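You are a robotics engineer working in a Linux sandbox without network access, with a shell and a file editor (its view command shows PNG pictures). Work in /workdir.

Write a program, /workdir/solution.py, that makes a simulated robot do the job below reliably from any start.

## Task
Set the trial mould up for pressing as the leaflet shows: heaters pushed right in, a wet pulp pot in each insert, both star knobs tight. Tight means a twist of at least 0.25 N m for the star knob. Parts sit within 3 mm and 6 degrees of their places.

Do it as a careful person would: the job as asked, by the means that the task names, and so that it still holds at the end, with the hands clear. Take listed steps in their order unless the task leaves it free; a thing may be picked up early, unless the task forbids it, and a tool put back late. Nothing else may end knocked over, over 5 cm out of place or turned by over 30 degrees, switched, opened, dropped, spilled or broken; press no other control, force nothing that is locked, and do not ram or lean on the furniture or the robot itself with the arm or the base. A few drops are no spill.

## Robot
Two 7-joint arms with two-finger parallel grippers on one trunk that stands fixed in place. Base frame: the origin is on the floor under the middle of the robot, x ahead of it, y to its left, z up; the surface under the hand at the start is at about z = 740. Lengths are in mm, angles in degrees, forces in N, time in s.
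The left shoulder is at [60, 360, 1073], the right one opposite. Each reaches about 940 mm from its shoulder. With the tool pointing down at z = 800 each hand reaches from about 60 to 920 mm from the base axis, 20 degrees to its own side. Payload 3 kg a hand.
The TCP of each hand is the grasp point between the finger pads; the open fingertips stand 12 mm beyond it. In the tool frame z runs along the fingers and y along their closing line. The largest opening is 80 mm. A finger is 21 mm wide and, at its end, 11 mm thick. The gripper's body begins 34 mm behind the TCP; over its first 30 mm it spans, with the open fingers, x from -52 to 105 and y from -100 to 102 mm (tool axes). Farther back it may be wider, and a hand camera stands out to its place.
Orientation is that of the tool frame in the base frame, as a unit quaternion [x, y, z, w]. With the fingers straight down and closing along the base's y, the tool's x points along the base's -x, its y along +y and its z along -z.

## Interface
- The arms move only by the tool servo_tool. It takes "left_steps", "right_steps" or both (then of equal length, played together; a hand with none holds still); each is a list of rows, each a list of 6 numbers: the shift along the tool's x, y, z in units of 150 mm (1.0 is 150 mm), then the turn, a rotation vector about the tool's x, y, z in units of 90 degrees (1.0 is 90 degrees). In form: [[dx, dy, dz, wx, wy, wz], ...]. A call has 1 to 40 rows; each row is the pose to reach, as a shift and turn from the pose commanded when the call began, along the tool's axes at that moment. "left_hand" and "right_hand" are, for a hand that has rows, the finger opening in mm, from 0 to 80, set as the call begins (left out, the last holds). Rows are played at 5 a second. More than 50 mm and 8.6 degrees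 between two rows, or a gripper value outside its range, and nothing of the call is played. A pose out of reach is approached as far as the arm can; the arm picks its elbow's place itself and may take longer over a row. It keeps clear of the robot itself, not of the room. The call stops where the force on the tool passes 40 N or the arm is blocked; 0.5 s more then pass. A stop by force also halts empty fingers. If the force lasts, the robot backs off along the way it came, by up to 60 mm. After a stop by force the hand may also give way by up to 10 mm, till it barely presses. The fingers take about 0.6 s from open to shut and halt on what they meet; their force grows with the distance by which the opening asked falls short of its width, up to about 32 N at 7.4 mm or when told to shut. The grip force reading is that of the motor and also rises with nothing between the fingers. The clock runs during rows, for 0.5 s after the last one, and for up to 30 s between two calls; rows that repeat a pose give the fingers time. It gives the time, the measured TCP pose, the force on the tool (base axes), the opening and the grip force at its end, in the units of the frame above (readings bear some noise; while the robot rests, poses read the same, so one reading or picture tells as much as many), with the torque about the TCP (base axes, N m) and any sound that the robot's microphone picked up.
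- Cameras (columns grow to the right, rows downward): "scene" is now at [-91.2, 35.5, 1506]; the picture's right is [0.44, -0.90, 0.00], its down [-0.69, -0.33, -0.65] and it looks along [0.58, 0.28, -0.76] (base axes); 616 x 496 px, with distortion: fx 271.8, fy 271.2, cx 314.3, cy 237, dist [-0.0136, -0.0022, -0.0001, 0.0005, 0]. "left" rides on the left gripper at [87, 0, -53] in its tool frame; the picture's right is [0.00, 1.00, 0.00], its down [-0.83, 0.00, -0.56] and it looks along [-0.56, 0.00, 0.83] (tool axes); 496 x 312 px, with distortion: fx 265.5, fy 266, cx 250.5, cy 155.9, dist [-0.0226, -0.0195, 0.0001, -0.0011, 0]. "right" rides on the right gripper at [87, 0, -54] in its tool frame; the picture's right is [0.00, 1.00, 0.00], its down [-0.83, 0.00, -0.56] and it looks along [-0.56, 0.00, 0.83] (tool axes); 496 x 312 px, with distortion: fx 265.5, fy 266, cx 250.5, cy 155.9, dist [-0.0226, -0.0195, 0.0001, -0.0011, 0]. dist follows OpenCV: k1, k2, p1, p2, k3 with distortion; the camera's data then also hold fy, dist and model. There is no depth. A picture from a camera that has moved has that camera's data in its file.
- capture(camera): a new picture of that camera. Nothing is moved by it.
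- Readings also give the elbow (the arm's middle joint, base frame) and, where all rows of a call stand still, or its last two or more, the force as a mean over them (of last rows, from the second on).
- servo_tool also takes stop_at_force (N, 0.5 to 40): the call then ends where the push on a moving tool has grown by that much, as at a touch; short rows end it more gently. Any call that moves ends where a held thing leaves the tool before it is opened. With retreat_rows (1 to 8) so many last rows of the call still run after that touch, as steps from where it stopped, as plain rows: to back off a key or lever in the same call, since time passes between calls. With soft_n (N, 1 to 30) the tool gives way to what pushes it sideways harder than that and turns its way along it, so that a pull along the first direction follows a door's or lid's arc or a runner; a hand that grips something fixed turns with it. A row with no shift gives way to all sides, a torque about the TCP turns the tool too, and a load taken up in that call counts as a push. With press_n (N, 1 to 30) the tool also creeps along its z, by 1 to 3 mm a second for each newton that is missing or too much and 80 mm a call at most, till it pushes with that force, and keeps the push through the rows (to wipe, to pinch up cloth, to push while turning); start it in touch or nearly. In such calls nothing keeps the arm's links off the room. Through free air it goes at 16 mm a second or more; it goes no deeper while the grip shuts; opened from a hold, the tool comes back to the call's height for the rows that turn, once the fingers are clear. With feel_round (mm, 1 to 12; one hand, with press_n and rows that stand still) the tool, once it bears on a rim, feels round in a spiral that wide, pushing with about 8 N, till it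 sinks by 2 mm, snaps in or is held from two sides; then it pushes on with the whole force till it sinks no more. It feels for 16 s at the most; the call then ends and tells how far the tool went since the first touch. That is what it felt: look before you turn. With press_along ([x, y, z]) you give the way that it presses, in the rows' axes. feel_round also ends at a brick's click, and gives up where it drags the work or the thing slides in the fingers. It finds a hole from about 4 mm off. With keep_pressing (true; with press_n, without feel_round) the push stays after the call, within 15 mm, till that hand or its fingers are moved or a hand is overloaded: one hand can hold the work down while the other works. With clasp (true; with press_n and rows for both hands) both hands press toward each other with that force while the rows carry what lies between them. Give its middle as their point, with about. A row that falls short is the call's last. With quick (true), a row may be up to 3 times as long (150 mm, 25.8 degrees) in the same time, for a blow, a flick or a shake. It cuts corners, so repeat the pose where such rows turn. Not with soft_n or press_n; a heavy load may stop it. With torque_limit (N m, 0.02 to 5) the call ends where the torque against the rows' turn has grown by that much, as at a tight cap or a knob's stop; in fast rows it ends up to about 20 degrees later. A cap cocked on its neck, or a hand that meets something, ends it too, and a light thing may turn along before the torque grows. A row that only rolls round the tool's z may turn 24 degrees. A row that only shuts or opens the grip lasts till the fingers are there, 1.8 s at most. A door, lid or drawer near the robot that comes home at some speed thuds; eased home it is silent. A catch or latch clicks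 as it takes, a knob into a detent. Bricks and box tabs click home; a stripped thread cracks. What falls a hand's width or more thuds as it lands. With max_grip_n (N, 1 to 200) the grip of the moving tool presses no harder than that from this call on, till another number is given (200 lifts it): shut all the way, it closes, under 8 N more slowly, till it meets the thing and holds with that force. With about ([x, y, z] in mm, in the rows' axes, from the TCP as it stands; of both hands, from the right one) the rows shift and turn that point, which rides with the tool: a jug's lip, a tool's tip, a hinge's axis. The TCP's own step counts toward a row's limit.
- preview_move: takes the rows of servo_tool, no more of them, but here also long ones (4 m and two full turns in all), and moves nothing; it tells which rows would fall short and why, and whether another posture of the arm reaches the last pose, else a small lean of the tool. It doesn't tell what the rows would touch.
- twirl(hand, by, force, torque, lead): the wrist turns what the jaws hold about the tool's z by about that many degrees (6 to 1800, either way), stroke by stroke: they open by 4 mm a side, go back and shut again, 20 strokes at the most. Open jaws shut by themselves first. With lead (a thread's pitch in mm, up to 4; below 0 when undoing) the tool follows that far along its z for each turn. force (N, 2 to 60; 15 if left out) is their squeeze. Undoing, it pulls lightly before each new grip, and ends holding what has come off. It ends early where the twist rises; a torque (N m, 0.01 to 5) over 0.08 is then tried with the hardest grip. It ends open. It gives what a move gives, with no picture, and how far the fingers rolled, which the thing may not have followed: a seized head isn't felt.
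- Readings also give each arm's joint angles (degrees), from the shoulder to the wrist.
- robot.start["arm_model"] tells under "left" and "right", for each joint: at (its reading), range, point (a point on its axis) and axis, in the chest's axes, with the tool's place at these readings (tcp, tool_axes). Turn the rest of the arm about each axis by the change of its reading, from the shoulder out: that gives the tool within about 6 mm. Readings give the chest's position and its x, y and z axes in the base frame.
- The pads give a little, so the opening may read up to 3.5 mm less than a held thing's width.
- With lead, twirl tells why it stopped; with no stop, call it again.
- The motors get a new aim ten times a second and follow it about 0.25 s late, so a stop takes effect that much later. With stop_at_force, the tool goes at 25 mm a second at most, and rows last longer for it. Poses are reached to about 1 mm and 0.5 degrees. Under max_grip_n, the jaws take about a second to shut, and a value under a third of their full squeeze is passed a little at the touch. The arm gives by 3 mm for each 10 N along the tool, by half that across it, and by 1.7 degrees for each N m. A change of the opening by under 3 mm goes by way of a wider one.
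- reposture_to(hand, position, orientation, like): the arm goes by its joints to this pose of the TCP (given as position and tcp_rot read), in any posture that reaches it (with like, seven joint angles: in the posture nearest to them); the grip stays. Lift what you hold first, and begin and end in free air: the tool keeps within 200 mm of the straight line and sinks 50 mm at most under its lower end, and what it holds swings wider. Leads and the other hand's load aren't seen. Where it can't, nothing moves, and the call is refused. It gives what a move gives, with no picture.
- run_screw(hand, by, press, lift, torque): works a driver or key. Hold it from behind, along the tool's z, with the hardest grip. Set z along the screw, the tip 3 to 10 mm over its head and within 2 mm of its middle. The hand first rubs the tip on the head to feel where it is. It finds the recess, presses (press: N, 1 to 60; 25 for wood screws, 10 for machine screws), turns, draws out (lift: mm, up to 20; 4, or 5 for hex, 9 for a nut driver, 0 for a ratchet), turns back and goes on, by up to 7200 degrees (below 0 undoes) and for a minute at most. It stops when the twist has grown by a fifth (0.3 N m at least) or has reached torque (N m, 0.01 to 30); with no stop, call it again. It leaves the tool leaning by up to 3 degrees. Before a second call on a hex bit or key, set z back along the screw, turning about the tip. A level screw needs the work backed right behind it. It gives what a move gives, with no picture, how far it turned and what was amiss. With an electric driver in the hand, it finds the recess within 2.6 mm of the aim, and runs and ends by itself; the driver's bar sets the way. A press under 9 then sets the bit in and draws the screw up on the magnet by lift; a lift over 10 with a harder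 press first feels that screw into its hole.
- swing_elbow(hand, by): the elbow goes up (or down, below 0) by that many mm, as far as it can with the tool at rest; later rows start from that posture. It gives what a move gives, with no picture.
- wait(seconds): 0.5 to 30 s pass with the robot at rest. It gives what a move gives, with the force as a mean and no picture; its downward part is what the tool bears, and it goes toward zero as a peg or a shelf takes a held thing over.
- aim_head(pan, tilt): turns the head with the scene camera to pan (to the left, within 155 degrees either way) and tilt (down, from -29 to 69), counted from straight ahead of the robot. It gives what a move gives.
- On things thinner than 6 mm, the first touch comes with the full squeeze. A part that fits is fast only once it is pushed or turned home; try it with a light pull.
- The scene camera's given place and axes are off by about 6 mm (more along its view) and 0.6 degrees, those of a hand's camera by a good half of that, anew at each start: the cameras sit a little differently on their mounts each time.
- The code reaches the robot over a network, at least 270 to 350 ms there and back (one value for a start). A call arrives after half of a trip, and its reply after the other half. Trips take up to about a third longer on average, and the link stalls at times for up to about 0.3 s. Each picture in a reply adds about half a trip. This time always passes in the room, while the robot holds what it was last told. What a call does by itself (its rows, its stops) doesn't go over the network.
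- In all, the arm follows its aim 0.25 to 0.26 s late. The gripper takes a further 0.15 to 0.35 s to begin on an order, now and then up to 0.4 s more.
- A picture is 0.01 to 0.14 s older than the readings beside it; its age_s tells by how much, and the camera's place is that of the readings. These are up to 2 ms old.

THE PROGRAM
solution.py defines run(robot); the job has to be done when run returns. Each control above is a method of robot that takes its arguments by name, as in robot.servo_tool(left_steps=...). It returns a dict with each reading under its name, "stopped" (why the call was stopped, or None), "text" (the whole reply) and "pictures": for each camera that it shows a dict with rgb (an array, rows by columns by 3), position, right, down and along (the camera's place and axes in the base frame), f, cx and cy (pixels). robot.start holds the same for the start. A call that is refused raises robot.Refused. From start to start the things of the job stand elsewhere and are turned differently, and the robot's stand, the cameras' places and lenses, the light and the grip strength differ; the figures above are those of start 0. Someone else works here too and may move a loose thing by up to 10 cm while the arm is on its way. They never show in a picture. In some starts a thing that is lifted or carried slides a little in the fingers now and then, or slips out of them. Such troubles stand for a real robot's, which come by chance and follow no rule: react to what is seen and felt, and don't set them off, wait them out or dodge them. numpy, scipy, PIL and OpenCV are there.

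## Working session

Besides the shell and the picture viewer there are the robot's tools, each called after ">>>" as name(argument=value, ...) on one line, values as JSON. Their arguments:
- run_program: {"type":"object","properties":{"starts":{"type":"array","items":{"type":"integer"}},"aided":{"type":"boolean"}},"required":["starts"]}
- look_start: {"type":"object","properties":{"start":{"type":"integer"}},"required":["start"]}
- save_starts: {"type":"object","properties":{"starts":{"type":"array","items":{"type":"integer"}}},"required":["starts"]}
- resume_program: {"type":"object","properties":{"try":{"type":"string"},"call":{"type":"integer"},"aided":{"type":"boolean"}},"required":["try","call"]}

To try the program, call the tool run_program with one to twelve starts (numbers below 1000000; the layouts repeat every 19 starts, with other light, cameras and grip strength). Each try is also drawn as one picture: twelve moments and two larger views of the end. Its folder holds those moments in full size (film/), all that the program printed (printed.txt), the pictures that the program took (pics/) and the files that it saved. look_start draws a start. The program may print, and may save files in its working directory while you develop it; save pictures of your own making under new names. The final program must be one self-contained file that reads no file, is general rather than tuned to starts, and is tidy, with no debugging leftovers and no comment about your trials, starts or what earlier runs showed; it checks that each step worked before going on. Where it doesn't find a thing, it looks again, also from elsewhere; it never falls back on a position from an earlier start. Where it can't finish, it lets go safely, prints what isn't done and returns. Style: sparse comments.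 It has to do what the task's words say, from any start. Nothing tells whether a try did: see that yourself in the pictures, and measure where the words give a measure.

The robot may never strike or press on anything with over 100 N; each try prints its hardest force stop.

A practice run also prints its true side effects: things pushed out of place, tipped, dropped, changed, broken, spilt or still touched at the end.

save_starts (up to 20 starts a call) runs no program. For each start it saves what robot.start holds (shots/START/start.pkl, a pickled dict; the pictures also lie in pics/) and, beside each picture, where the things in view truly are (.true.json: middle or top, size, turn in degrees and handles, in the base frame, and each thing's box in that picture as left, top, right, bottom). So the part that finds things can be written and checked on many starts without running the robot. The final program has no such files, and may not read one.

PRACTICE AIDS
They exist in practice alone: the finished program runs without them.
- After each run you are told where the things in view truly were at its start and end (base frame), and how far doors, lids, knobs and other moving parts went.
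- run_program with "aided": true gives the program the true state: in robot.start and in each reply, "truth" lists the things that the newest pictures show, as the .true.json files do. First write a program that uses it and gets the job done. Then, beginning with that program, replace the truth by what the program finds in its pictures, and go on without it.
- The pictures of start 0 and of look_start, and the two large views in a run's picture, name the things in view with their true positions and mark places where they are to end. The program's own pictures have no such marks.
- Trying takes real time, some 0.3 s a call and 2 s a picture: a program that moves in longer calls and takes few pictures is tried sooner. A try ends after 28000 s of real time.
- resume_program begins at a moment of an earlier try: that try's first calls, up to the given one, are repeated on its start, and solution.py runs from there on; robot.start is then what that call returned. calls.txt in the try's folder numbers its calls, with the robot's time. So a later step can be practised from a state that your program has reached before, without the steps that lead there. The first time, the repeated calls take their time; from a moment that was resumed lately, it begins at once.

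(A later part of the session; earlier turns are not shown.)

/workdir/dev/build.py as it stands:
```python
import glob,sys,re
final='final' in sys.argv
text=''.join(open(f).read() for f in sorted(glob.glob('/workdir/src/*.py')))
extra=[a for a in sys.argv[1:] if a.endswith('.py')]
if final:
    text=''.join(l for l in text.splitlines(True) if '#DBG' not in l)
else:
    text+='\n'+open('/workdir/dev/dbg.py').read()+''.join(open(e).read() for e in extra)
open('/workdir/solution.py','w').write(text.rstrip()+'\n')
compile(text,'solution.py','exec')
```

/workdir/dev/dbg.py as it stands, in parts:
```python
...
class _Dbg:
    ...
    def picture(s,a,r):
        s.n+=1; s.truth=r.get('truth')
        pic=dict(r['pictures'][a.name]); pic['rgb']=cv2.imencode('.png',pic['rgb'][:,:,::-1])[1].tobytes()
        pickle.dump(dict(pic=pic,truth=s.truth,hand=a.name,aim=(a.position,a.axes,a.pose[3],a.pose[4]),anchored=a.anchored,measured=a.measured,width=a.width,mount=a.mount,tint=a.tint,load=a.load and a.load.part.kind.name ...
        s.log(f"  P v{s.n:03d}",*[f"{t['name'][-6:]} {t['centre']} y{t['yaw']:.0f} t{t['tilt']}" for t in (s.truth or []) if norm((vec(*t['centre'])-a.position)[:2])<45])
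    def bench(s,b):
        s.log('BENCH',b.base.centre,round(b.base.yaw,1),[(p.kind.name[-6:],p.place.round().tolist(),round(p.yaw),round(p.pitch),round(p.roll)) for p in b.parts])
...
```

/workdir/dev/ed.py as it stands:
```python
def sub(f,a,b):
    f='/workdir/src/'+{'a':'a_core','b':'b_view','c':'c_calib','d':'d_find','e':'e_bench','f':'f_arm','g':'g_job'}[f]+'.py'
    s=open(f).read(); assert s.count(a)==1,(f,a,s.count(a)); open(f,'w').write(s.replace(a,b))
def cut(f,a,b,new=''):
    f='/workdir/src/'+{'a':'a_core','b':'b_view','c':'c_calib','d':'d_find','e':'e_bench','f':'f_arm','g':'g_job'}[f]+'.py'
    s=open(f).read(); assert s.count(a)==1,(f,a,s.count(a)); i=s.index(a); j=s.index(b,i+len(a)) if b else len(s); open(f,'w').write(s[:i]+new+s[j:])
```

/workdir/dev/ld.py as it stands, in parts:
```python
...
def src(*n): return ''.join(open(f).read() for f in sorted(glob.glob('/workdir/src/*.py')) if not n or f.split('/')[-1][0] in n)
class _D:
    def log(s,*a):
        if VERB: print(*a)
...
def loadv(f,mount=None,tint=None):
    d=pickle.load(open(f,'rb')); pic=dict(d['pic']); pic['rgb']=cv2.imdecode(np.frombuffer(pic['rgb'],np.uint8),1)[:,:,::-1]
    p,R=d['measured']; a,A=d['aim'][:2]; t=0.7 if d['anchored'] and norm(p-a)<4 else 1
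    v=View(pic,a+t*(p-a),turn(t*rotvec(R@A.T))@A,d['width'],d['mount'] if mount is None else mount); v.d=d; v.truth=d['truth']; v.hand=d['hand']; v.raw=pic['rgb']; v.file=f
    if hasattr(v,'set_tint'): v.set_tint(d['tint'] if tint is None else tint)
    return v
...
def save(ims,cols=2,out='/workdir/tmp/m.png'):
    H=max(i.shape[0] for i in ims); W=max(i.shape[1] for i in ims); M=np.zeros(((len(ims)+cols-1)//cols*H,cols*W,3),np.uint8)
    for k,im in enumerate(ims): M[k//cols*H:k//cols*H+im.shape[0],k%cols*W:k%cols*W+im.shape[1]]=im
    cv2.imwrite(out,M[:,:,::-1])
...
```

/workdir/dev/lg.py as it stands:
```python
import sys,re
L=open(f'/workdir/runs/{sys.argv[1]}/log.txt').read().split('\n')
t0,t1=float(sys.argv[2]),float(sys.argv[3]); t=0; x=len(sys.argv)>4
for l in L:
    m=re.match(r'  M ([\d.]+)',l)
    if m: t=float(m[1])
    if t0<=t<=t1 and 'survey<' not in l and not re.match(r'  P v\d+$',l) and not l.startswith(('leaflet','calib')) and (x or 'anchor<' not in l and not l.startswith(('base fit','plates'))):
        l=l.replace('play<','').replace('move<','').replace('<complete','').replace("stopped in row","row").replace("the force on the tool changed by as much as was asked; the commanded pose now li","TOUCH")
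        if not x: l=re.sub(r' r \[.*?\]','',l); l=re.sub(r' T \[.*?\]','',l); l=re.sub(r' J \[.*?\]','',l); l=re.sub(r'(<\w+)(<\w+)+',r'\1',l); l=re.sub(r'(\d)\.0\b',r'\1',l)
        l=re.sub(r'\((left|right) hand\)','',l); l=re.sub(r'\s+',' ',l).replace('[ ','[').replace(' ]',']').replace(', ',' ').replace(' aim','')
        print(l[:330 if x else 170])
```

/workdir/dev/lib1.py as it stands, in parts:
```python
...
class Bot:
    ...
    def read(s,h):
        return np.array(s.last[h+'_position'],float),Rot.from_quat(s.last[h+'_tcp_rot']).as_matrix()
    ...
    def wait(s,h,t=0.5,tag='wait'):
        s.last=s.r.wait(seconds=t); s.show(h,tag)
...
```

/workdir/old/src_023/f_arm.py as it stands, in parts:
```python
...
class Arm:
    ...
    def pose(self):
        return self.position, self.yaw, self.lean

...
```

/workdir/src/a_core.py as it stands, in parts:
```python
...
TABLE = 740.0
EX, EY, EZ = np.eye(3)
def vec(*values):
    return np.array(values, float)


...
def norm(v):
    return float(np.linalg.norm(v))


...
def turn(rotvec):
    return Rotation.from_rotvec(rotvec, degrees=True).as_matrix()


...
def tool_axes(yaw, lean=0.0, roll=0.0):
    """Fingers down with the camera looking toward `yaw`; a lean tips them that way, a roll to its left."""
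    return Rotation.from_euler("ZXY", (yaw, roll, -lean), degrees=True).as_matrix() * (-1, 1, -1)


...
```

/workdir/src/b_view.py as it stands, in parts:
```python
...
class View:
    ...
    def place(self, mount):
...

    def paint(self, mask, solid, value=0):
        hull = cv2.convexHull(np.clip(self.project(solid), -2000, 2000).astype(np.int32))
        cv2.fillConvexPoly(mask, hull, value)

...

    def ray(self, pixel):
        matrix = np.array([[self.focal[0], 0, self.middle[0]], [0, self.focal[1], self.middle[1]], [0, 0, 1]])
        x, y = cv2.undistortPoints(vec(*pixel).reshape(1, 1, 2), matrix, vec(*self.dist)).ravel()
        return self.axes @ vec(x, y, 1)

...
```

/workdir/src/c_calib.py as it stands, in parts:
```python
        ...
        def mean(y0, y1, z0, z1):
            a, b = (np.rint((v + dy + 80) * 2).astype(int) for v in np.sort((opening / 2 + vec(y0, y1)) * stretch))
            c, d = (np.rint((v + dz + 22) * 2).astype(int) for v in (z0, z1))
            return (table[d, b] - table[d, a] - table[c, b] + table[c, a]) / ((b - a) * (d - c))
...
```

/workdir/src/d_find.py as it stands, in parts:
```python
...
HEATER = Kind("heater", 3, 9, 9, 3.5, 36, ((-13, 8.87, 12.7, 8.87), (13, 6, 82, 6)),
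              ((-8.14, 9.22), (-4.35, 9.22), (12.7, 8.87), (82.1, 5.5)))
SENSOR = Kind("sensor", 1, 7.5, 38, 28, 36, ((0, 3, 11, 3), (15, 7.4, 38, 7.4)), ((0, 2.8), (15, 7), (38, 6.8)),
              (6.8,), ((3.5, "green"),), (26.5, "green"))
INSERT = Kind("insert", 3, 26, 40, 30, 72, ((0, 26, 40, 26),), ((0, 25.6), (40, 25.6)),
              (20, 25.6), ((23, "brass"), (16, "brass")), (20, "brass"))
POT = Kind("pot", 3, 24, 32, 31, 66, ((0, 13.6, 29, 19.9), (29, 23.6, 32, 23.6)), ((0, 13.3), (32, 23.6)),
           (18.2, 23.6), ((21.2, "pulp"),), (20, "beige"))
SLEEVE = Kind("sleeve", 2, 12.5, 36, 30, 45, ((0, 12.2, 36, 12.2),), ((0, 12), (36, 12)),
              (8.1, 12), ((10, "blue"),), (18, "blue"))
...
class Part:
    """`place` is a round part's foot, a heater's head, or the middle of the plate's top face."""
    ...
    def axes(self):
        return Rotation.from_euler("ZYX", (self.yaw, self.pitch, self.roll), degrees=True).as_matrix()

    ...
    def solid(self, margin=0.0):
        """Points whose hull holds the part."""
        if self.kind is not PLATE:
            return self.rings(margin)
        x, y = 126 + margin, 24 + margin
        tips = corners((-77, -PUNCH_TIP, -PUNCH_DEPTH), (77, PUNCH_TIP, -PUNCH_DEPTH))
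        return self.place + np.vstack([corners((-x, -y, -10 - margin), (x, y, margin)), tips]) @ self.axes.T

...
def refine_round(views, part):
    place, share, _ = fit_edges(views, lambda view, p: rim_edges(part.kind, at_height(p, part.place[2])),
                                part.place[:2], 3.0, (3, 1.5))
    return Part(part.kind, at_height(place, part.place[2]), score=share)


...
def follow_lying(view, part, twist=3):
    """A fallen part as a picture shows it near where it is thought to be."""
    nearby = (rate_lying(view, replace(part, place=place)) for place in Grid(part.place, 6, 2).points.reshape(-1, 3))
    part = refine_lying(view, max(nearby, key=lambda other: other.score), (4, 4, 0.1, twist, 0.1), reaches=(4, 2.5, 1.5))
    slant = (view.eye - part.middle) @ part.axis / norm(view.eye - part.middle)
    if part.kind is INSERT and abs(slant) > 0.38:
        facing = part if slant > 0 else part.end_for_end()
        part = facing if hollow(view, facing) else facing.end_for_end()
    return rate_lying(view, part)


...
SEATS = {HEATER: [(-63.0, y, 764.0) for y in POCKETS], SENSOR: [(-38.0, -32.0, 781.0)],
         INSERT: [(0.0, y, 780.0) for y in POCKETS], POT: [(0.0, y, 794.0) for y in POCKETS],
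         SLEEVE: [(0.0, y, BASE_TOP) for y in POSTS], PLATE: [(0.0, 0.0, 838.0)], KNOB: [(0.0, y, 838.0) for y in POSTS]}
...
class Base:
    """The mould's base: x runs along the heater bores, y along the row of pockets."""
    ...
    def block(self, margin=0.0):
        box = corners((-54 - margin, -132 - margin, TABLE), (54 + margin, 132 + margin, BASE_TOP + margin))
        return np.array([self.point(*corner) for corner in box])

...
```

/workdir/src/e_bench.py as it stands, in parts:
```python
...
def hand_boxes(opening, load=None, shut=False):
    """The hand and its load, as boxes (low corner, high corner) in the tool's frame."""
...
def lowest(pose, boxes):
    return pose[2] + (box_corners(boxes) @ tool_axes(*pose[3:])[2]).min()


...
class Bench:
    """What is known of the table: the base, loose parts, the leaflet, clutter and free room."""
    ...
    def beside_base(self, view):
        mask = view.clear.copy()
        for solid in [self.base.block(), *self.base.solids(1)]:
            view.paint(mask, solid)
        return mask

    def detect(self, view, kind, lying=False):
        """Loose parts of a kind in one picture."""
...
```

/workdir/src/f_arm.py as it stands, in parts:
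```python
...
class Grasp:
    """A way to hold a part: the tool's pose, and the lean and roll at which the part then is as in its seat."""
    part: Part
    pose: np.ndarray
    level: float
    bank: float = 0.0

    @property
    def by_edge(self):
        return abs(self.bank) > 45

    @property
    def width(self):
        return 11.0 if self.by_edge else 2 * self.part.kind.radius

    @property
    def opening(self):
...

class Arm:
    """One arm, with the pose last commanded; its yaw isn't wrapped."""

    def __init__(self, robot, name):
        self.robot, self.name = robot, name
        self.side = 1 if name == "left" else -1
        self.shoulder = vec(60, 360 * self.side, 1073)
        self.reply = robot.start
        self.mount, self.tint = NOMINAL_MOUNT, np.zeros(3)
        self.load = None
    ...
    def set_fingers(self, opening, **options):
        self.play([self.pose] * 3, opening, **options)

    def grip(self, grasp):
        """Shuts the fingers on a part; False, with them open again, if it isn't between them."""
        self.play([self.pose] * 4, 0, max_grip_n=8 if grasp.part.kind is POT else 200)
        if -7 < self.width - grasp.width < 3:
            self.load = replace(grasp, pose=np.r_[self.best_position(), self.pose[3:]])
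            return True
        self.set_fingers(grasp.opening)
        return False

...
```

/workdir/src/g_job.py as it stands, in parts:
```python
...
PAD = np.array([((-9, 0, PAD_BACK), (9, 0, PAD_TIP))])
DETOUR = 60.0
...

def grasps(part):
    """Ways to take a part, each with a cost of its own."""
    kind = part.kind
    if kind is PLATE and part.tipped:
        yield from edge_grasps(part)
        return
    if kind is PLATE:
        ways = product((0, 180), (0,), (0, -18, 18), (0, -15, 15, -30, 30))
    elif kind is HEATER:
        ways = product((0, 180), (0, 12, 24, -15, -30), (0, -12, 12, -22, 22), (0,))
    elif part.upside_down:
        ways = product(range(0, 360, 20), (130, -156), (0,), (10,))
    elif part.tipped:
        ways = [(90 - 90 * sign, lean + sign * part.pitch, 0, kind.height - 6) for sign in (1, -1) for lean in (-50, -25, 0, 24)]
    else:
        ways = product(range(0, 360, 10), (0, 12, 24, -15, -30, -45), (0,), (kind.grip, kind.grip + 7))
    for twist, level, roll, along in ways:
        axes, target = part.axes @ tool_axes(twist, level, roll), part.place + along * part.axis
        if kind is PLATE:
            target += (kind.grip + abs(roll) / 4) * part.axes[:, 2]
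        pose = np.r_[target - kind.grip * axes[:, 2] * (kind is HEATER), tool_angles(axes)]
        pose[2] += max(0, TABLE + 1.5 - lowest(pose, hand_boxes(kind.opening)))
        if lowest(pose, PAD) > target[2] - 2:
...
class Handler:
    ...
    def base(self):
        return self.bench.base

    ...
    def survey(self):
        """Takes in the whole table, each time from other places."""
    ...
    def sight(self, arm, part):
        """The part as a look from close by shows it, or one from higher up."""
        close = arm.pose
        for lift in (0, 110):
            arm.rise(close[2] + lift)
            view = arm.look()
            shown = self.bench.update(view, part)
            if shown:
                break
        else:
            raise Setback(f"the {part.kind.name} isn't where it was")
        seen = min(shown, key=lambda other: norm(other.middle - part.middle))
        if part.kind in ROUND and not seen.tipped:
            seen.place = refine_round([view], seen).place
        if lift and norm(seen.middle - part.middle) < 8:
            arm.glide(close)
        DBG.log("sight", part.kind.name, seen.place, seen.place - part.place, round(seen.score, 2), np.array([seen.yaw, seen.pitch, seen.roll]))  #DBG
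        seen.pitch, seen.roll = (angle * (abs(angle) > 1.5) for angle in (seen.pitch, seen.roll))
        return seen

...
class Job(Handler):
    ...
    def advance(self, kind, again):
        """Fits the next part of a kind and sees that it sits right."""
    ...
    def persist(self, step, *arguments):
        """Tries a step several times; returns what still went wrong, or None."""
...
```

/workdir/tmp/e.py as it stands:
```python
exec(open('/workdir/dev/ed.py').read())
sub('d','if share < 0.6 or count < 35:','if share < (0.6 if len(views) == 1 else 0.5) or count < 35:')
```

```bash
cd /workdir; cat > tmp/t7.py <<'E'
import sys
exec(open('/workdir/dev/ld.py').read()); exec(src())
np.set_printoptions(precision=1,suppress=True,linewidth=200)
ims=[]
for n in (27,28,62,97):
    v=loadv(f'/workdir/runs/046_start82/v{n:03d}.pkl')
    b=Bench(); b.base=Base(vec(603,350,0),0); b.base.fitted=[(HEATER,s) for s in SEATS[HEATER]]
    m=b.beside_base(v); print(n,m.mean(),[p.place for p in b.detect(v,SENSOR)], ((b.base.block()-v.eye)@v.axes)[:,2])
    ims.append((v.raw*(0.4+0.6*m[...,None])).astype(np.uint8))
save(ims,2)
E
python3 tmp/t7.py
```

```text
27 0.0363032464846981 [] [ -70.2  -97.6 -109.6 -137.    20.1   -7.2  -19.2  -46.6]
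28 0.0 [] [-14.5 -41.8 -54.1 -81.4  76.   48.7  36.3   9. ]
62 0.904111093879239 [array([ 755.7, -112.9,  740. ])] [ 30.7   3.5  29.7   2.5 122.7  95.5 121.7  94.5]
97 0.9038784636062862 [array([ 753.4, -108.6,  740. ])] [-165.7 -193.1 -310.5 -337.9  -95.6 -123.  -240.3 -267.7]
```

View /workdir/tmp/m.png

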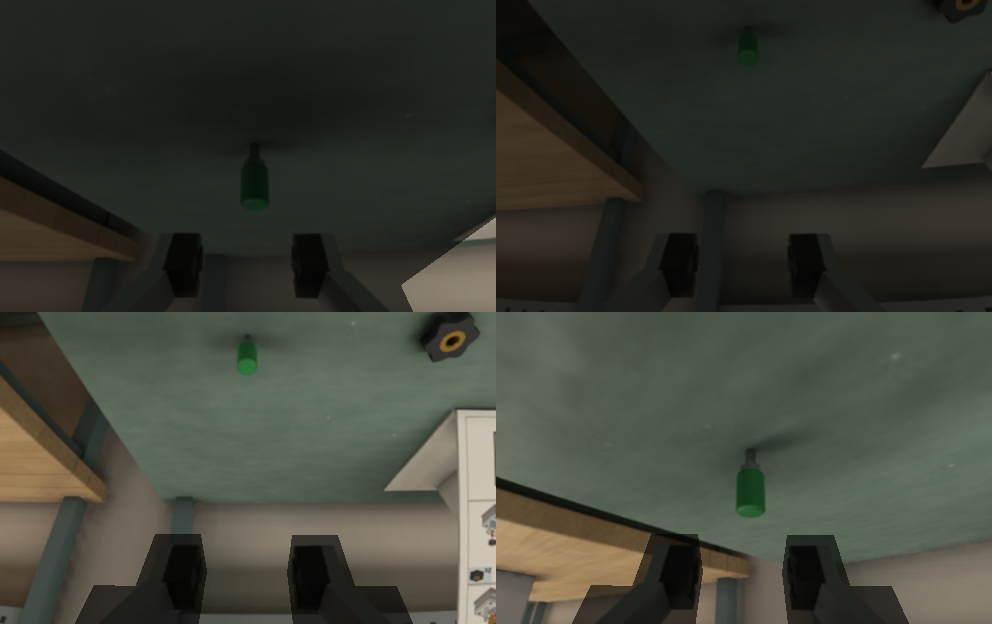

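```bash
cd /workdir; grep -n "paint(" src/*.py; python3 - <<'E'
exec(open('/workdir/dev/ed.py').read())
cut('b',"    def paint(self, mask","    def ray(self",'''    def paint(self, mask, solid):
        """Clears the mask where the hull of some points is, as far as it lies before the camera."""
        depth = (solid - self.eye)[:, None] @ self.axes[:, 2:] - 10
        ahead = depth.ravel() > 0
        before, behind = solid[ahead, None], solid[~ahead]
        cuts = before + (behind - before) * depth[ahead] / (depth[ahead] - depth[~ahead, 0])
        if ahead.any():
            pixels = self.project(np.vstack([solid[ahead], *cuts]))
            cv2.fillConvexPoly(mask, cv2.convexHull(pixels.astype(np.int32)), 0)

    def project(self, points):
        q = (points - self.eye) @ self.axes
        depth = np.maximum(q[..., 2], 1.0)
        x, y = q[..., 0] / depth, q[..., 1] / depth
        k1, k2, p1, p2, k3 = self.dist
        damping = 1.6 / np.maximum(x * x + y * y, 1.6)  # The lens model holds only within the picture.
        r2 = (x * x + y * y) * damping
        gain = 1 + r2 * (k1 + r2 * (k2 + r2 * k3)) + 2 * damping * (p2 * x + p1 * y)
        return np.stack([x * gain + p2 * r2, y * gain + p1 * r2], -1) * self.focal + self.middle

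''')
E
python3 tmp/t7.py
cat > tmp/t8.py <<'E'
import sys,re
exec(open('/workdir/dev/ld.py').read()); exec(src())
np.set_printoptions(precision=1,suppress=True,linewidth=200)
K={'sensor':SENSOR,'insert':INSERT,'pot':POT,'sleeve':SLEEVE}
E={}
for run in sorted(glob.glob('/workdir/runs/04[06]_start*')):
    L=open(run+'/log.txt').read().split('\n'); last=None
    for l in L:
        m=re.match(r'  P v(\d+)',l)
        if m: last=m[1]
        m=re.match(r'sight (sensor|insert|pot|sleeve) \[(.*?)\]',l)
        if m:
            k=K[m[1]]; p=vec(*m[2].split())
            if abs(p[2]-740)>.1: continue
            v=loadv(f'{run}/v{last}.pkl')
            t=[t for t in v.truth or [] if m[1] in t['name'] and norm(vec(*t['centre'])[:2]-p[:2])<10]
            if not t: continue
            t=vec(*t[0]['centre']); f=follow_lying(v,Part(k,p))
            a=v.d['aim']; back=turn(a[2]*EZ)
            d=v.eye-(p+k.height*EZ); el=np.degrees(np.arcsin(d[2]/norm(d)))
            e1,e2=((p-t)@back)[:2],((f.place-t)@back)[:2]
            E.setdefault((m[1],a[3]>5),[]).append(np.r_[e1,e2])
            if abs(a[3])>5: print(run[-6:],last,m[1],'lean',round(a[3]),'el',round(el),e1,e2,round(f.score,2))
for k,e in E.items(): e=np.array(e); print(k,len(e),e.mean(0),e.std(0))
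E
python3 tmp/t8.py
```

```text
src/b_view.py:30:                self.paint(self.clear, self.tcp + box @ self.tool.T)
src/b_view.py:49:    def paint(self, mask, solid, value=0):
src/b_view.py:201:        view.paint(mask, solid)
src/d_find.py:421:                view.paint(mask, solid)
src/e_bench.py:61:            view.paint(mask, solid)
src/e_bench.py:121:                view.paint(mask, solid)
src/g_job.py:310:            view.paint(view.clear, arm.load.carried(arm.pose).solid(3))
27 0.9038978494623656 [array([ 751.9, -109.3,  740. ])] [ -70.2  -97.6 -109.6 -137.    20.1   -7.2  -19.2  -46.6]
28 0.9038978494623656 [array([ 756. , -110.3,  740. ])] [-14.5 -41.8 -54.1 -81.4  76.   48.7  36.3   9. ]
62 0.904111093879239 [array([ 755.7, -112.9,  740. ])] [ 30.7   3.5  29.7   2.5 122.7  95.5 121.7  94.5]
97 0.9038784636062862 [array([ 753.4, -108.6,  740. ])] [-165.7 -193.1 -310.5 -337.9  -95.6 -123.  -240.3 -267.7]
tart58 062 sleeve lean 12 el 37 [-1.3 -0.9] [-1.3 -0.9] 0.95
tart76 025 sensor lean 12 el 33 [-1.3  0.1] [-1.4  0. ] 0.75
tart77 085 sleeve lean 12 el 35 [-0.9  0.3] [-0.8  0.2] 0.93
tart79 027 sensor lean 12 el 33 [-0.1  0.7] [-0.2  0.5] 0.71
tart82 062 sensor lean 24 el 52 [-2.8 -1.6] [-2.6 -1.5] 0.73
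tart82 097 sensor lean 24 el 23 [-5.2 -0.8] [-1.1 -0.6] 0.64
tart82 147 sleeve lean 12 el 35 [-0.4  0. ] [-0.1  0.1] 0.92
('pot', np.False_) 34 [-1.2 -0.1 -1.3 -0.2] [0.6 0.5 0.6 0.5]
('sleeve', np.False_) 22 [-0.7 -0.2 -0.7 -0.3] [0.9 0.6 0.8 0.6]
('sensor', np.False_) 6 [-1.5 -0.1 -0.3 -0.1] [0.8 0.8 1.1 0.6]
('insert', np.False_) 32 [-1.  -0.3 -0.5 -0.3] [0.8 0.6 0.7 0.7]
('sleeve', np.True_) 3 [-0.9 -0.2 -0.7 -0.2] [0.4 0.5 0.5 0.5]
('sensor', np.True_) 4 [-2.4 -0.4 -1.4 -0.4] [1.9 0.9 0.9 0.8]
```

```bash
cd /workdir; cat dev/ex22.py; cat dev/ed.py; sed -n 636,642p runs/046_start82/log.txt | cut -c1-200; grep -n " 11[0-9][0-9]\.[0-9] s" runs/046_start82/calls.txt | sed -n 1,60p | tr '\n' ';'; grep -n follow_lying src/*.py
```

```text
def tr(job,arm,name):
    r=job.robot.capture(camera=arm.name); DBG.picture(arm,r)
    return [(t['centre'],t['yaw'],t['tilt']) for t in r['truth'] if t['name']==name and norm(vec(*t['centre'])-arm.position)<110]
def say(*a): DBG.log('SAY',*a)

def run(robot):
    robot.start=robot.wait(seconds=0.5); job=Job(robot); job.survey()
    p=job.bench.loose(PLATE)
    if p and p[0].tipped:
        arm=job.pick(p); job.set_down(arm); say('end',tr(job,arm,'punch plate')); return
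    loose=job.bench.loose; every=job.present
    job.present=lambda kind,parts=None: every(kind,[p for p in loose(kind) if p.tipped])
    for kind in (SENSOR,INSERT,POT,SLEEVE):
        print(kind.name,job.persist(job.advance,kind))
def sub(f,a,b):
    f='/workdir/src/'+{'a':'a_core','b':'b_view','c':'c_calib','d':'d_find','e':'e_bench','f':'f_arm','g':'g_job'}[f]+'.py'
    s=open(f).read(); assert s.count(a)==1,(f,a,s.count(a)); open(f,'w').write(s.replace(a,b))
def cut(f,a,b,new=''):
    f='/workdir/src/'+{'a':'a_core','b':'b_view','c':'c_calib','d':'d_find','e':'e_bench','f':'f_arm','g':'g_job'}[f]+'.py'
    s=open(f).read(); assert s.count(a)==1,(f,a,s.count(a)); i=s.index(a); j=s.index(b,i+len(a)) if b else len(s); open(f,'w').write(s[:i]+new+s[j:])
set down sleeve [ 680.    144.    770.49 -180.     12.      0.  ] [680.63 144.   740.  ] 180.0 0.0
  M 1099.6 l play<move<travel<set_down aim [683.3 165.8 877.3] -160 12 0 d [ 35.  170.9 -43. ] r [ -0.4  -0.  158.8] F [-0.6, 0.1, 0.3] T [-0.01, 0.02, 0.01] w 0.0 24.4 J [17, 35, -14, 111, 18, 23, -1
SETBACK the sleeve slipped from the fingers
  M 1101.1 l play<move<glide<rise aim [718.3 336.7 884.3] -1 12 -0 d [-0.8 -1.7  1.7] r [ 0.   0.1 -0. ] F [0.9, 0.1, 0.4] T [0.03, 0.01, 0.03] w 0.0 23.8 J [19, 29, -17, 112, 15, 28, -9] 
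  M 1102.2 l anchor<travel<park<survey aim [718.3 336.7 884.3] -1 12 -0 d [0.8 0.3 1.1] r [ 0.   0.1 -0. ] F [0.3, 0.8, 0.2] T [0.02, 0.08, 0.02] w 0.0 24.0 J [18, 29, -17, 112, 16, 28, -9] 
  M 1108.0 l play<move<travel<park aim [392. 650. 980.] -0 0 0 d [-0.7 -0.3  2. ] r [-0.1  0.  -0.1] F [0.2, -0.1, 0.1] T [-0.01, -0.02, -0.01] w 0.0 24.2 J [-7, -13, -34, 145, -10, 46, -34] 
  M 1110.1 l anchor<survey<advance<persist aim [392. 650. 980.] -0 0 0 d [ 0.7  0.7 -0.7] r [ 0.2 -0.   0.3] F [0.6, 0.4, -0.3] T [-0.03, -0.01, 0.0] w 0.0 24.2 J [-41, -11, 0, 146, 0, 45, -40] 
424:424 1101.1 s servo_tool;425:425 1102.2 s reposture_to;426:426 1108.0 s servo_tool;427:427 1110.1 s reposture_to;428:428 1111.8 s reposture_to;429:429 1115.5 s servo_tool;430:430 1115.9 s capture;431:431 1116.6 s capture;432:432 1119.2 s servo_tool;433:433 1119.7 s capture;434:434 1120.5 s capture;435:435 1123.8 s servo_tool;436:436 1124.3 s capture;437:437 1125.0 s capture;438:438 1128.5 s servo_tool;439:439 1128.9 s capture;440:440 1129.6 s capture;441:441 1132.2 s servo_tool;442:442 1132.6 s capture;443:443 1133.3 s capture;444:444 1135.8 s servo_tool;445:445 1136.1 s capture;446:446 1136.7 s capture;447:447 1159.0 s reposture_to;448:448 1164.8 s servo_tool;449:449 1169.8 s servo_tool;450:450 1170.3 s capture;451:451 1172.6 s reposture_to;452:452 1174.3 s servo_tool;453:453 1174.7 s capture;454:454 1177.0 s servo_tool;455:455 1177.4 s capture;456:456 1189.0 s servo_tool;457:457 1189.3 s capture;458:458 1193.5 s servo_tool;459:459 1198.4 s servo_tool;src/d_find.py:243:def follow_lying(view, part, twist=3):
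src/d_find.py:267:        fits = [follow_lying(view, part, 8) for part in guesses]
src/e_bench.py:156:            still = follow_lying(view, sought)
```

```bash
cd /workdir; sed -i 's/follow_lying/follow_outline/' src/*.py; python3 - <<'E'
exec(open('/workdir/dev/ed.py').read())
sub('d','"""A fallen part as a picture shows it near where it is thought to be."""','"""A round part as a picture shows it from the side, near where it is thought to be."""')
sub('g','''            seen.place = refine_round([view], seen).place
''','''            from_the_side = part.kind.body and arm.pose[4] > 18
            seen.place = (follow_outline(view, seen) if from_the_side else refine_round([view], seen)).place
''')
sub('f','''    bank: float = 0.0

''','''    bank: float = 0.0
    slack = 3.0

''')
sub('f','''class Arm:
''','''class SkewGrasp(Grasp):
    """A hold on a fallen part at any angle to its axis, good only for taking it into the open."""
    upright_lean = None

    @property
    def width(self):
        return min(2 * self.part.kind.radius, self.part.kind.height)

    @property
    def opening(self):
        kind = self.part.kind
        return 2 * np.hypot(kind.radius, kind.body[0]) + 14

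    @property
    def slack(self):
        return self.opening - self.width

    @property
    def offset(self):
        return (self.part.place - self.pose[:3]) @ tool_axes(*self.pose[3:])

    def carried(self, pose):
        return replace(self.part, place=pose[:3] + tool_axes(*pose[3:]) @ self.offset,
                       yaw=self.part.yaw + pose[3] - self.pose[3])


class Arm:
''')
sub('f','if -7 < self.width - grasp.width < 3:','if -7 < self.width - grasp.width < grasp.slack:')
sub('g','''def grasps(part):
''','''def skew_grasps(part):
    target = part.place + part.kind.body[0] * part.axis
    for yaw, lean in product(range(0, 360, 20), (0, -25, 24)):
        grasp = SkewGrasp(part, np.r_[target, yaw, lean, 0], 90)
        grasp.pose[2] += max(0, TABLE + 1.5 - lowest(grasp.pose, hand_boxes(grasp.opening)))
        if lowest(grasp.pose, PAD) < target[2] - 2:
            yield 2 * DETOUR + abs(lean) / 10, grasp


def grasps(part):
''')
sub('g','''    elif part.tipped:
        ways = [''','''    elif part.tipped:
        yield from skew_grasps(part)
        ways = [''')
E
cat > dev/ex28.py <<'E'

def run(robot):
    robot.start=robot.wait(seconds=0.5); job=Job(robot); job.survey()
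    job.base.fitted=[(k,s) for k in SEATS for s in SEATS[k]][:11]
    print(job.persist(lambda again: job.advance(SLEEVE,again+1)))
E
python3 dev/build.py dev/ex28.py; grep -n "arm.release\|def release" -A3 src/f_arm.py | head
```

```text
243:    def release(self):
244-        grasp, self.load = self.load, None
245-        self.set_fingers(min(grasp.opening, 66))
246-
```

```bash
cd /workdir; python3 - <<'E'
exec(open('/workdir/dev/ed.py').read())
sub('f','self.set_fingers(min(grasp.opening, 66))','self.set_fingers(min(grasp.opening, max(66, self.width + 12)))')
E
python3 dev/build.py dev/ex28.py
```

```text
(no output)
```

>>> resume_program(try="046_start82", call=426, aided=true)

```text
start 82: the program ran to its end; ended at 1309 s after 83 calls; force stops 0; side effects: none; picture: runs/048_start82/film.png
truly, at the start (base frame, mm): cartridge heater middle [444.0, 146.0, 764.0], turned -76.0 degrees; cavity insert middle [419.0, 540.0, 760.0], turned -98.0 degrees; wet pulp pot middle [496.0, 412.0, 756.0], turned 144.0 degrees; cartridge heater middle [457.0, 89.0, 764.0], turned -76.0 degrees; cavity insert middle [478.0, 690.0, 760.0], turned 175.0 degrees; wet pulp pot middle [578.0, 707.0, 756.0], turned 32.0 degrees; cartridge heater middle [471.0, 33.0, 764.0], turned -76.0 degrees; cavity insert middle [425.0, 789.0, 760.0], turned -55.0 degrees; wet pulp pot middle [612.0, 794.0, 756.0], turned 64.0 degrees; heat sensor middle [758.0, -111.0, 759.0], turned -64.0 degrees; punch plate middle [721.0, 687.0, 767.0], turned -86.0 degrees; stop sleeve middle [788.0, 339.0, 758.0], turned 169.0 degrees; stop sleeve middle [472.0, -159.0, 758.0], turned -33.0 degrees; star knob middle [644.0, -19.0, 749.0], turned 81.0 degrees; star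 knob middle [748.0, 42.0, 749.0], turned 50.0 degrees; white sensor block middle [495.0, -60.0, 749.0], turned -90.0 degrees
truly, at the end (base frame, mm): cartridge heater middle [577.0, 350.0, 764.0], turned -90.0 degrees; cavity insert middle [606.0, 289.0, 805.0], turned -98.0 degrees; wet pulp pot middle [605.0, 414.0, 810.0], turned -125.0 degrees; cartridge heater middle [577.0, 286.0, 764.0], turned -90.0 degrees; cavity insert middle [605.0, 350.0, 800.0], turned 174.0 degrees; wet pulp pot middle [607.0, 292.0, 815.0], turned 26.0 degrees; cartridge heater middle [577.0, 414.0, 764.0], turned -90.0 degrees; cavity insert middle [605.0, 414.0, 800.0], turned -56.0 degrees; wet pulp pot middle [604.0, 350.0, 810.0], turned 64.0 degrees; heat sensor middle [566.0, 319.0, 800.0], turned -24.0 degrees; punch plate middle [721.0, 687.0, 767.0], turned -86.0 degrees; stop sleeve middle [771.0, 308.0, 753.0], turned 150.0 degrees; stop sleeve middle [605.0, 460.0, 810.0], turned -124.0 degrees; star knob middle [644.0, -19.0, 749.0], turned 81.0 degrees; star knob middle [748.0, 42.0, 749.0], turned 50.0 degrees; mould base middle [605.0, 350.0, 794.0], turned -90.0 degrees
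None
```

```bash
cd /workdir; python3 dev/lg.py 048_start82 1000 1400 | head -90
```

```text
 M 1102.2 l survey [391.9 350. 977.2] 0 -34 0 d [0.2 -1.2 -1.1] F [0.3 -0.1 -0.7] w 80.3 0.2 
 M 1102.2 r survey [391.9 -250. 977.2] 0 -34 0 d [0.3 1.3 2.4] F [0.6 0.3 0.5] w 79.9 0 
 M 1105.9 l survey [527.4 350. 985.9] 0 -24 0 d [-1.1 0. -1.9] F [-0.7 0.2 0] w 19.5 0 
 M 1105.9 r survey [527.4 -250. 985.9] 0 -24 0 d [-1.3 0.2 -0.3] F [0.1 -0.1 -0.5] w 19.9 0 
 M 1109.6 l survey [651.1 350. 1027.1] 0 -14 0 d [-0.6 0.9 -1.1] F [-0.2 -0.3 -0.5] w 80 0.1 
 M 1109.6 r survey [651.1 -250. 1027.1] 0 -14 0 d [1. 2.8 1.1] F [-1.3 0.1 -0.3] w 80.2 0 
 M 1114.3 l survey [651.1 650. 1027.1] 0 -14 0 d [-2.4 -0.2 -0.6] F [0.7 0.5 0.4] w 19.6 0.1 
 M 1114.3 r survey [651.1 50. 1027.1] 0 -14 0 d [-0.5 0. -2.3] F [0.7 -0.8 -0.6] w 19.7 0 
 M 1118 l survey [527.4 650. 985.9] 0 -24 0 d [0. 0. 0.2] F [-0.6 -0.3 0.8] w 79.4 0 
 M 1118 r survey [527.4 50. 985.9] 0 -24 0 d [2.5 -1.6 -0.1] F [-0.3 0.5 -0.1] w 79.5 0 
 M 1121.7 l survey [391.9 650. 977.2] 0 -34 0 d [0.9 0.8 0.8] F [-0.2 -0.6 -1.4] w 19.7 0.1 
 P v011 sleeve [434 661 753] y115 t90
 M 1121.7 r survey [391.9 50. 977.2] 0 -34 0 d [0.6 0. 1.2] F [-1 0.1 -0.4] w 20.2 0 
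lying sensor [(351 0.37) (165 0.3) (-2 0.33) (184 0.2)]
lying sensor [(218 0.41) (54 0.35) (171 0.31) (0 0.33)]
lying sensor [(155 0.26) (252 0.15) (270 0.18) (316 0.15)]
lying insert [(468 0.42) (41 0.38) (102 0.41) (222 0.36) (180 0.46)]
lying insert [(22 0.37) (202 0.38) (667 0.56) (309 0.56) (180 0.69)]
lying insert [(0 0.17) (180 0.17) (354 0.18) (149 0.09) (360 0.02)]
lying insert [(-1 0.17) (180 0.17) (355 0.18) (175 0.17) (360 0)]
lying insert [(1 0.17) (182 0.14) (330 0.11) (150 0.14) (360 0.23)]
lying insert [(443 0.41) (260 0.4) (454 0.33) (338 0.31) (360 0.41)]
lying insert [(328 0.58) (148 0.58) (414 0.42) (421 0.42) (360 0.53)]
lying pot [(155 0.01) (285 0.01) (345 0.01) (120 0.01)]
lying pot [(84 0.07) (225 0.05) (220 0.05) (88 0.07)]
lying pot [(134 0.12) (122 0.14) (246 0.18) (71 0.07)]
lying pot [(26 -0.07) (162 0.07) (307 0.02) (42 0.02)]
lying pot [(273 0.34) (265 0.33) (71 0.27) (109 0.01)]
lying pot [(176 0.57) (180 0.57) (280 0.46) (129 0.49)]
lying pot [(156 0.24) (25 0.18) (133 0.15) (174 0.17)]
lying pot [(285 0.01) (135 0.01) (130 0.02) (20 0.01)]
lying pot [(74 0.12) (184 0.21) (285 0.28) (317 0.07)]
lying pot [(4 0.15) (129 0.13) (136 0.11) (354 0.2)]
lying pot [(221 0.11) (295 0.05) (226 0.13) (318 0.11)]
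lying pot [(313 0.05) (291 0.04) (17 0.02) (178 0.02)]
lying pot [(40 0.02) (51 0.06) (141 0.02) (131 0)]
lying pot [(235 0.17) (77 0.11) (115 0.18) (179 0.26)]
lying pot [(220 0.07) (22 0.06) (314 0.06) (317 0.08)]
lying pot [(139 0.35) (132 0.35) (177 0.31) (22 0.31)]
lying pot [(127 0.26) (276 0.2) (86 0.21) (270 0.19)]
lying pot [(160 0.15) (127 0.38) (12 0.25) (248 0.2)]
lying pot [(263 0.13) (279 0.12) (136 0.05) (222 0.11)]
lying pot [(26 0.07) (350 0.04) (256 0.03) (310 0.02)]
lying pot [(183 0.4) (36 0.31) (181 0.43) (39 0.23)]
lying pot [(289 0.25) (56 0.18) (186 0.14) (40 0.09)]
lying pot [(356 -0.07) (182 0.17) (73 0.02) (308 0.03)]
lying pot [(315 0.05) (215 -0.01) (130 -0.02) (307 0.08)]
lying sleeve [(198 0.35) (17 0.31) (171 0.3) (352 0.3)]
lying sleeve [(242 0.84) (62 0.84) (44 0.59) (226 0.62)]
lying sleeve [(205 0.94) (26 0.94) (41 0.62) (221 0.62)]
lying sleeve [(27 0.64) (206 0.64) (223 0.51) (41 0.53)]
lying sleeve [(60 0.93) (240 0.9) (54 0.85) (228 0.7)]
BENCH [603.06 349.91 0.] -0 [('sleeve' [746 275 740] 0 0 0) ('sleeve' [448 670 752] 205 90 0) ('r knob' [640 -19 740] 0 0 0) ('r knob' [744 42 740] 0 0 0) (' plate' [719 
 M 1155.1 l travel<park [392. 650. 980.] -0 0 0 d [-0.5 0.3 -0.2] F [0.3 0.4 0.1] w 19.7 0.1 
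 M 1163.8 r travel<park [400. -500. 980.] -0 0 0 d [0.6 -1. -0.7] F [-0.1 -0.2 -0.3] w 20.2 0.1 
 P v017 lp pot [605 414 810] y-125 t0 insert [605 414 800] y-56 t0
lying sleeve [(205 0.83) (26 0.82) (27 0.82) (207 0.83)]
lying sleeve [(205 0.87) (25 0.87) (39 0.59) (219 0.59)]
lying sleeve [(61 0.88) (240 0.88) (42 0.63) (222 0.63)]
lying sleeve [(26 0.9) (206 0.91) (42 0.56) (222 0.56)]
lying sleeve [(61 0.9) (241 0.88) (60 0.9) (224 0.61)]
BENCH [603.1 349.95 0.] 0 [('sleeve' [448 668 752] 206 90 0) ('r knob' [641 -20 740] 0 0 0) ('r knob' [744 42 740] 0 0 0) (' plate' [718 686 786] -86 0 1)]
STEP 11 sleeve (0 110 792)
 M 1227.9 r travel<park [400. -500. 980.] -0 0 0 d [-1.2 -2.5 1.2] F [-0.3 0 -0.2] w 19.5 0.1 
 M 1233.8 l travel<view_base [603. 494.9 915.] -90 0 0 d [0. -1.1 0.1] F [-0.5 0 -0.1] w 79.9 0 
misplaced sleeve []
 M 1238.3 l travel<view_base [628.5 470.3 915.] -90 0 0 d [1.3 -0.5 -0.5] F [0.6 -0.5 0.6] w 79.9 0.1 
misplaced sleeve []
 M 1241 l travel<view_base [574. 510.9 915.] -90 0 0 d [1. -0.3 0.3] F [-0.6 -0.2 -0.5] w 79.9 0.1 
misplaced sleeve []
grasp left sleeve [421.2 654.95 756.73 25.67 24. 0.] -66.00059523460617 72
 M 1247.3 l travel<pick [403.6 646.5 800.6] 26 24 0 d [-0.1 -0.2 0.9] F [1.6 -0.4 0.5] w 45 0 
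 P v028 sleeve [434 661 753] y115 t90
lying sleeve [(25 0.95) (205 0.92) (30 0.78) (214 0.64)]
sight sleeve [447.41 666.69 752.18] [-0.83 -1.26 -0.02] 0.92 [205.27 90.01 0.]
grasp left sleeve [420.28 653.89 756.73 25.27 24. 0.] -66.00737798614504 72
 M 1252.4 l pick<fetch [406.2 647.2 791.8] 25 24 0 d [-0.3 1.7 -0.7] F [-0.4 1 -0.3] w 45 0.1 
 M 1255.1 l touch<pick [420.3 653.9 756.7] 25 24 0 d [-0.8 -1. 0.6] F [0.3 -0.9 0] w 45 0.2 
 M 1257.3 l grip<pick [420.3 653.9 756.7] 25 24 0 d [-1. -1. 0.4] F [0.4 0.3 0.1] w 23.5 30.5 
 P v029 sleeve [434 660 752] y116 t90
set down sleeve [552. 544. 773.4 70.27 -56. 0.] [552.21 544.59 740.] 70.26772276713365 -0
 M 1265 l travel<set_down [552. 544. 791.4] 70 -56 0 d [0.6 1. -0.6] F [-0.2 0.2 -0.6] w 23.5 31.1 
 M 1267.3 l touch<set_down [552. 544. 767.4] 70 -56 0 d [1.3 -0.1 8.5] F [0.1 0.1 0.8] w 23.5 31.2 ['row 7 : TOUCH']
 M 1269.2 l set_fingers<release [552. 544. 775.9] 70 -56 0 d [0.1 1.2 1.7] F [0.1 0.1 -0.9] w 45.4 0.1 
 M 1270.9 l glide<set_down [562.1 572.1 808.] 70 -56 0 d [-1.2 1.9 2.6] F [-0.1 -0.9 -0.1] w 45.4 0.1 
grasp left sleeve [552.21 544.59 770. -89.73 -0. 0.] 0 0
 M 1279 l travel<pick [552.6 545.7 818.] -83 -2 0 d [0.1 -1.6 -0.2] F [-0.1 0.6 -0.3] w 45.4 0.2 
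 M 1280.3 l travel<pick [552.2 544.6 818.] -90 0 0 d [0.7 0. -0.1] F [0 -0.2 0.1] w 45.4 0 
 P v030 sleeve [554 548 758] y-124 t180
sight sleeve [553.74 548.58 740.] [1.53 3.99 0.] 0.99 [0. 0. 0.]
```

View /workdir/runs/048_start82/film.png

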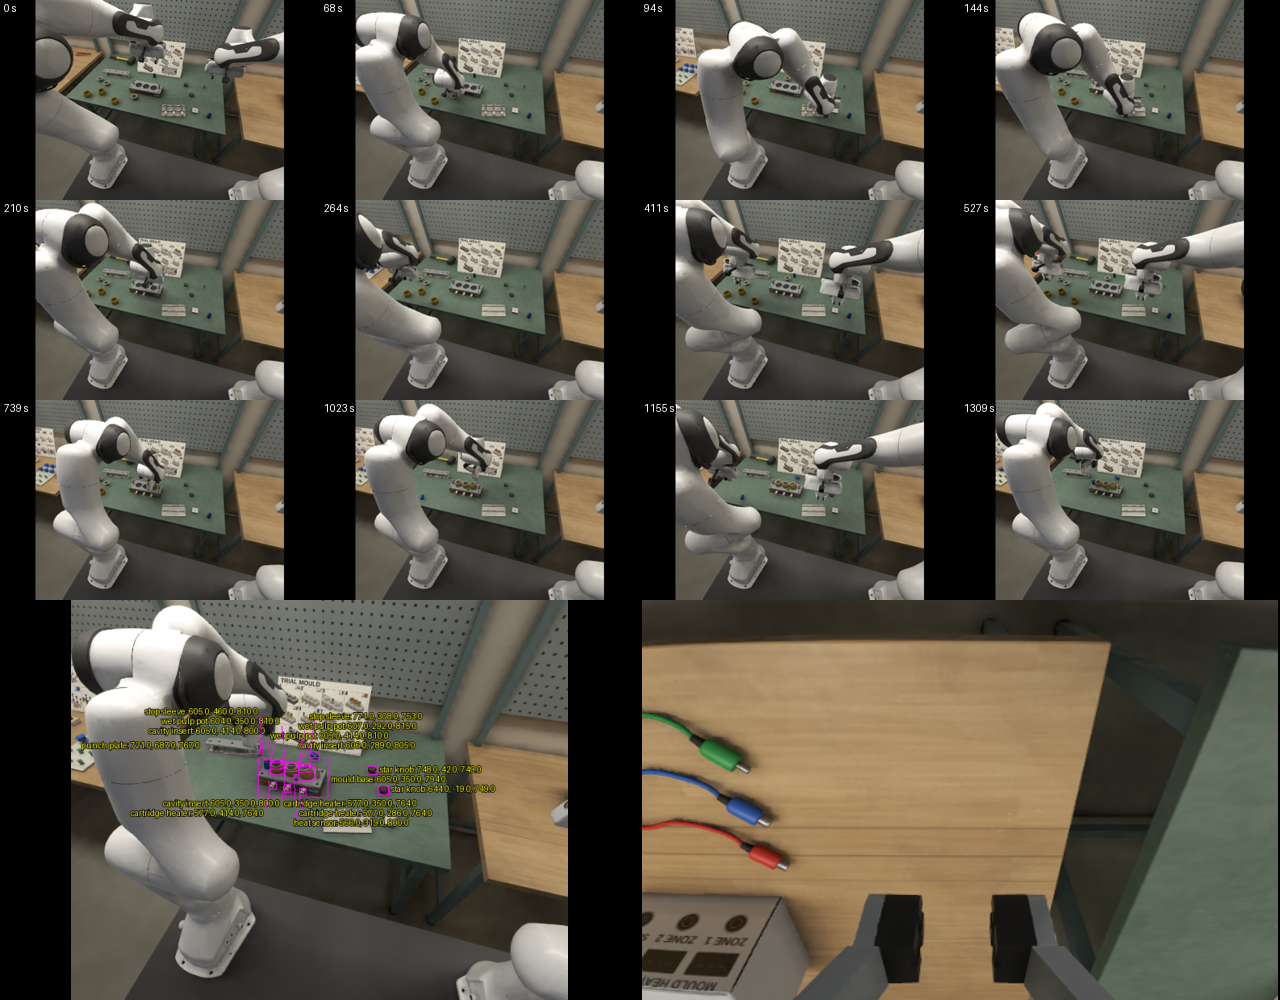

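```bash
cd /workdir; cat > dev/ex28.py <<'E'

def run(robot):
    robot.start=robot.wait(seconds=0.5); job=Job(robot)
    job.bench.base=Base(vec(603,350,0),0)
    job.base.fitted=[(k,s) for k in SEATS for s in SEATS[k]][:10]
    job.park=lambda arm,p=job.park: p(arm) if job.calibrated else None
    job.survey()
    loose=job.bench.loose; every=job.present
    job.present=lambda kind,parts=None: every(kind,[p for p in loose(kind) if p.place[1]<600 ])
    print(job.persist(job.advance,SLEEVE))
E
python3 dev/build.py dev/ex28.py
```

```text
(no output)
```

>>> resume_program(try="046_start82", call=426, aided=true)

```text
start 82: the program ran to its end; ended at 1306 s after 69 calls; force stops 0; side effects: none; picture: runs/049_start82/film.png
truly, at the start (base frame, mm): cartridge heater middle [444.0, 146.0, 764.0], turned -76.0 degrees; cavity insert middle [419.0, 540.0, 760.0], turned -98.0 degrees; wet pulp pot middle [496.0, 412.0, 756.0], turned 144.0 degrees; cartridge heater middle [457.0, 89.0, 764.0], turned -76.0 degrees; cavity insert middle [478.0, 690.0, 760.0], turned 175.0 degrees; wet pulp pot middle [578.0, 707.0, 756.0], turned 32.0 degrees; cartridge heater middle [471.0, 33.0, 764.0], turned -76.0 degrees; cavity insert middle [425.0, 789.0, 760.0], turned -55.0 degrees; wet pulp pot middle [612.0, 794.0, 756.0], turned 64.0 degrees; heat sensor middle [758.0, -111.0, 759.0], turned -64.0 degrees; punch plate middle [721.0, 687.0, 767.0], turned -86.0 degrees; stop sleeve middle [788.0, 339.0, 758.0], turned 169.0 degrees; stop sleeve middle [472.0, -159.0, 758.0], turned -33.0 degrees; star knob middle [644.0, -19.0, 749.0], turned 81.0 degrees; star knob middle [748.0, 42.0, 749.0], turned 50.0 degrees; white sensor block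 middle [495.0, -60.0, 749.0], turned -90.0 degrees
truly, at the end (base frame, mm): cartridge heater middle [577.0, 350.0, 764.0], turned -90.0 degrees; cavity insert middle [606.0, 289.0, 805.0], turned -98.0 degrees; wet pulp pot middle [605.0, 414.0, 810.0], turned -125.0 degrees; cartridge heater middle [577.0, 286.0, 764.0], turned -90.0 degrees; cavity insert middle [605.0, 350.0, 800.0], turned 174.0 degrees; wet pulp pot middle [607.0, 292.0, 815.0], turned 26.0 degrees; cartridge heater middle [577.0, 414.0, 764.0], turned -90.0 degrees; cavity insert middle [605.0, 414.0, 800.0], turned -56.0 degrees; wet pulp pot middle [604.0, 350.0, 810.0], turned 64.0 degrees; heat sensor middle [566.0, 319.0, 800.0], turned -24.0 degrees; punch plate middle [721.0, 687.0, 767.0], turned -86.0 degrees; stop sleeve middle [605.0, 240.0, 810.0], turned -135.0 degrees; stop sleeve middle [434.0, 661.0, 753.0], turned 115.0 degrees; star knob middle [644.0, -19.0, 749.0], turned 81.0 degrees; star knob middle [748.0, 42.0, 749.0], turned 50.0 degrees; mould base middle [605.0, 350.0, 794.0], turned -90.0 degrees
None
```

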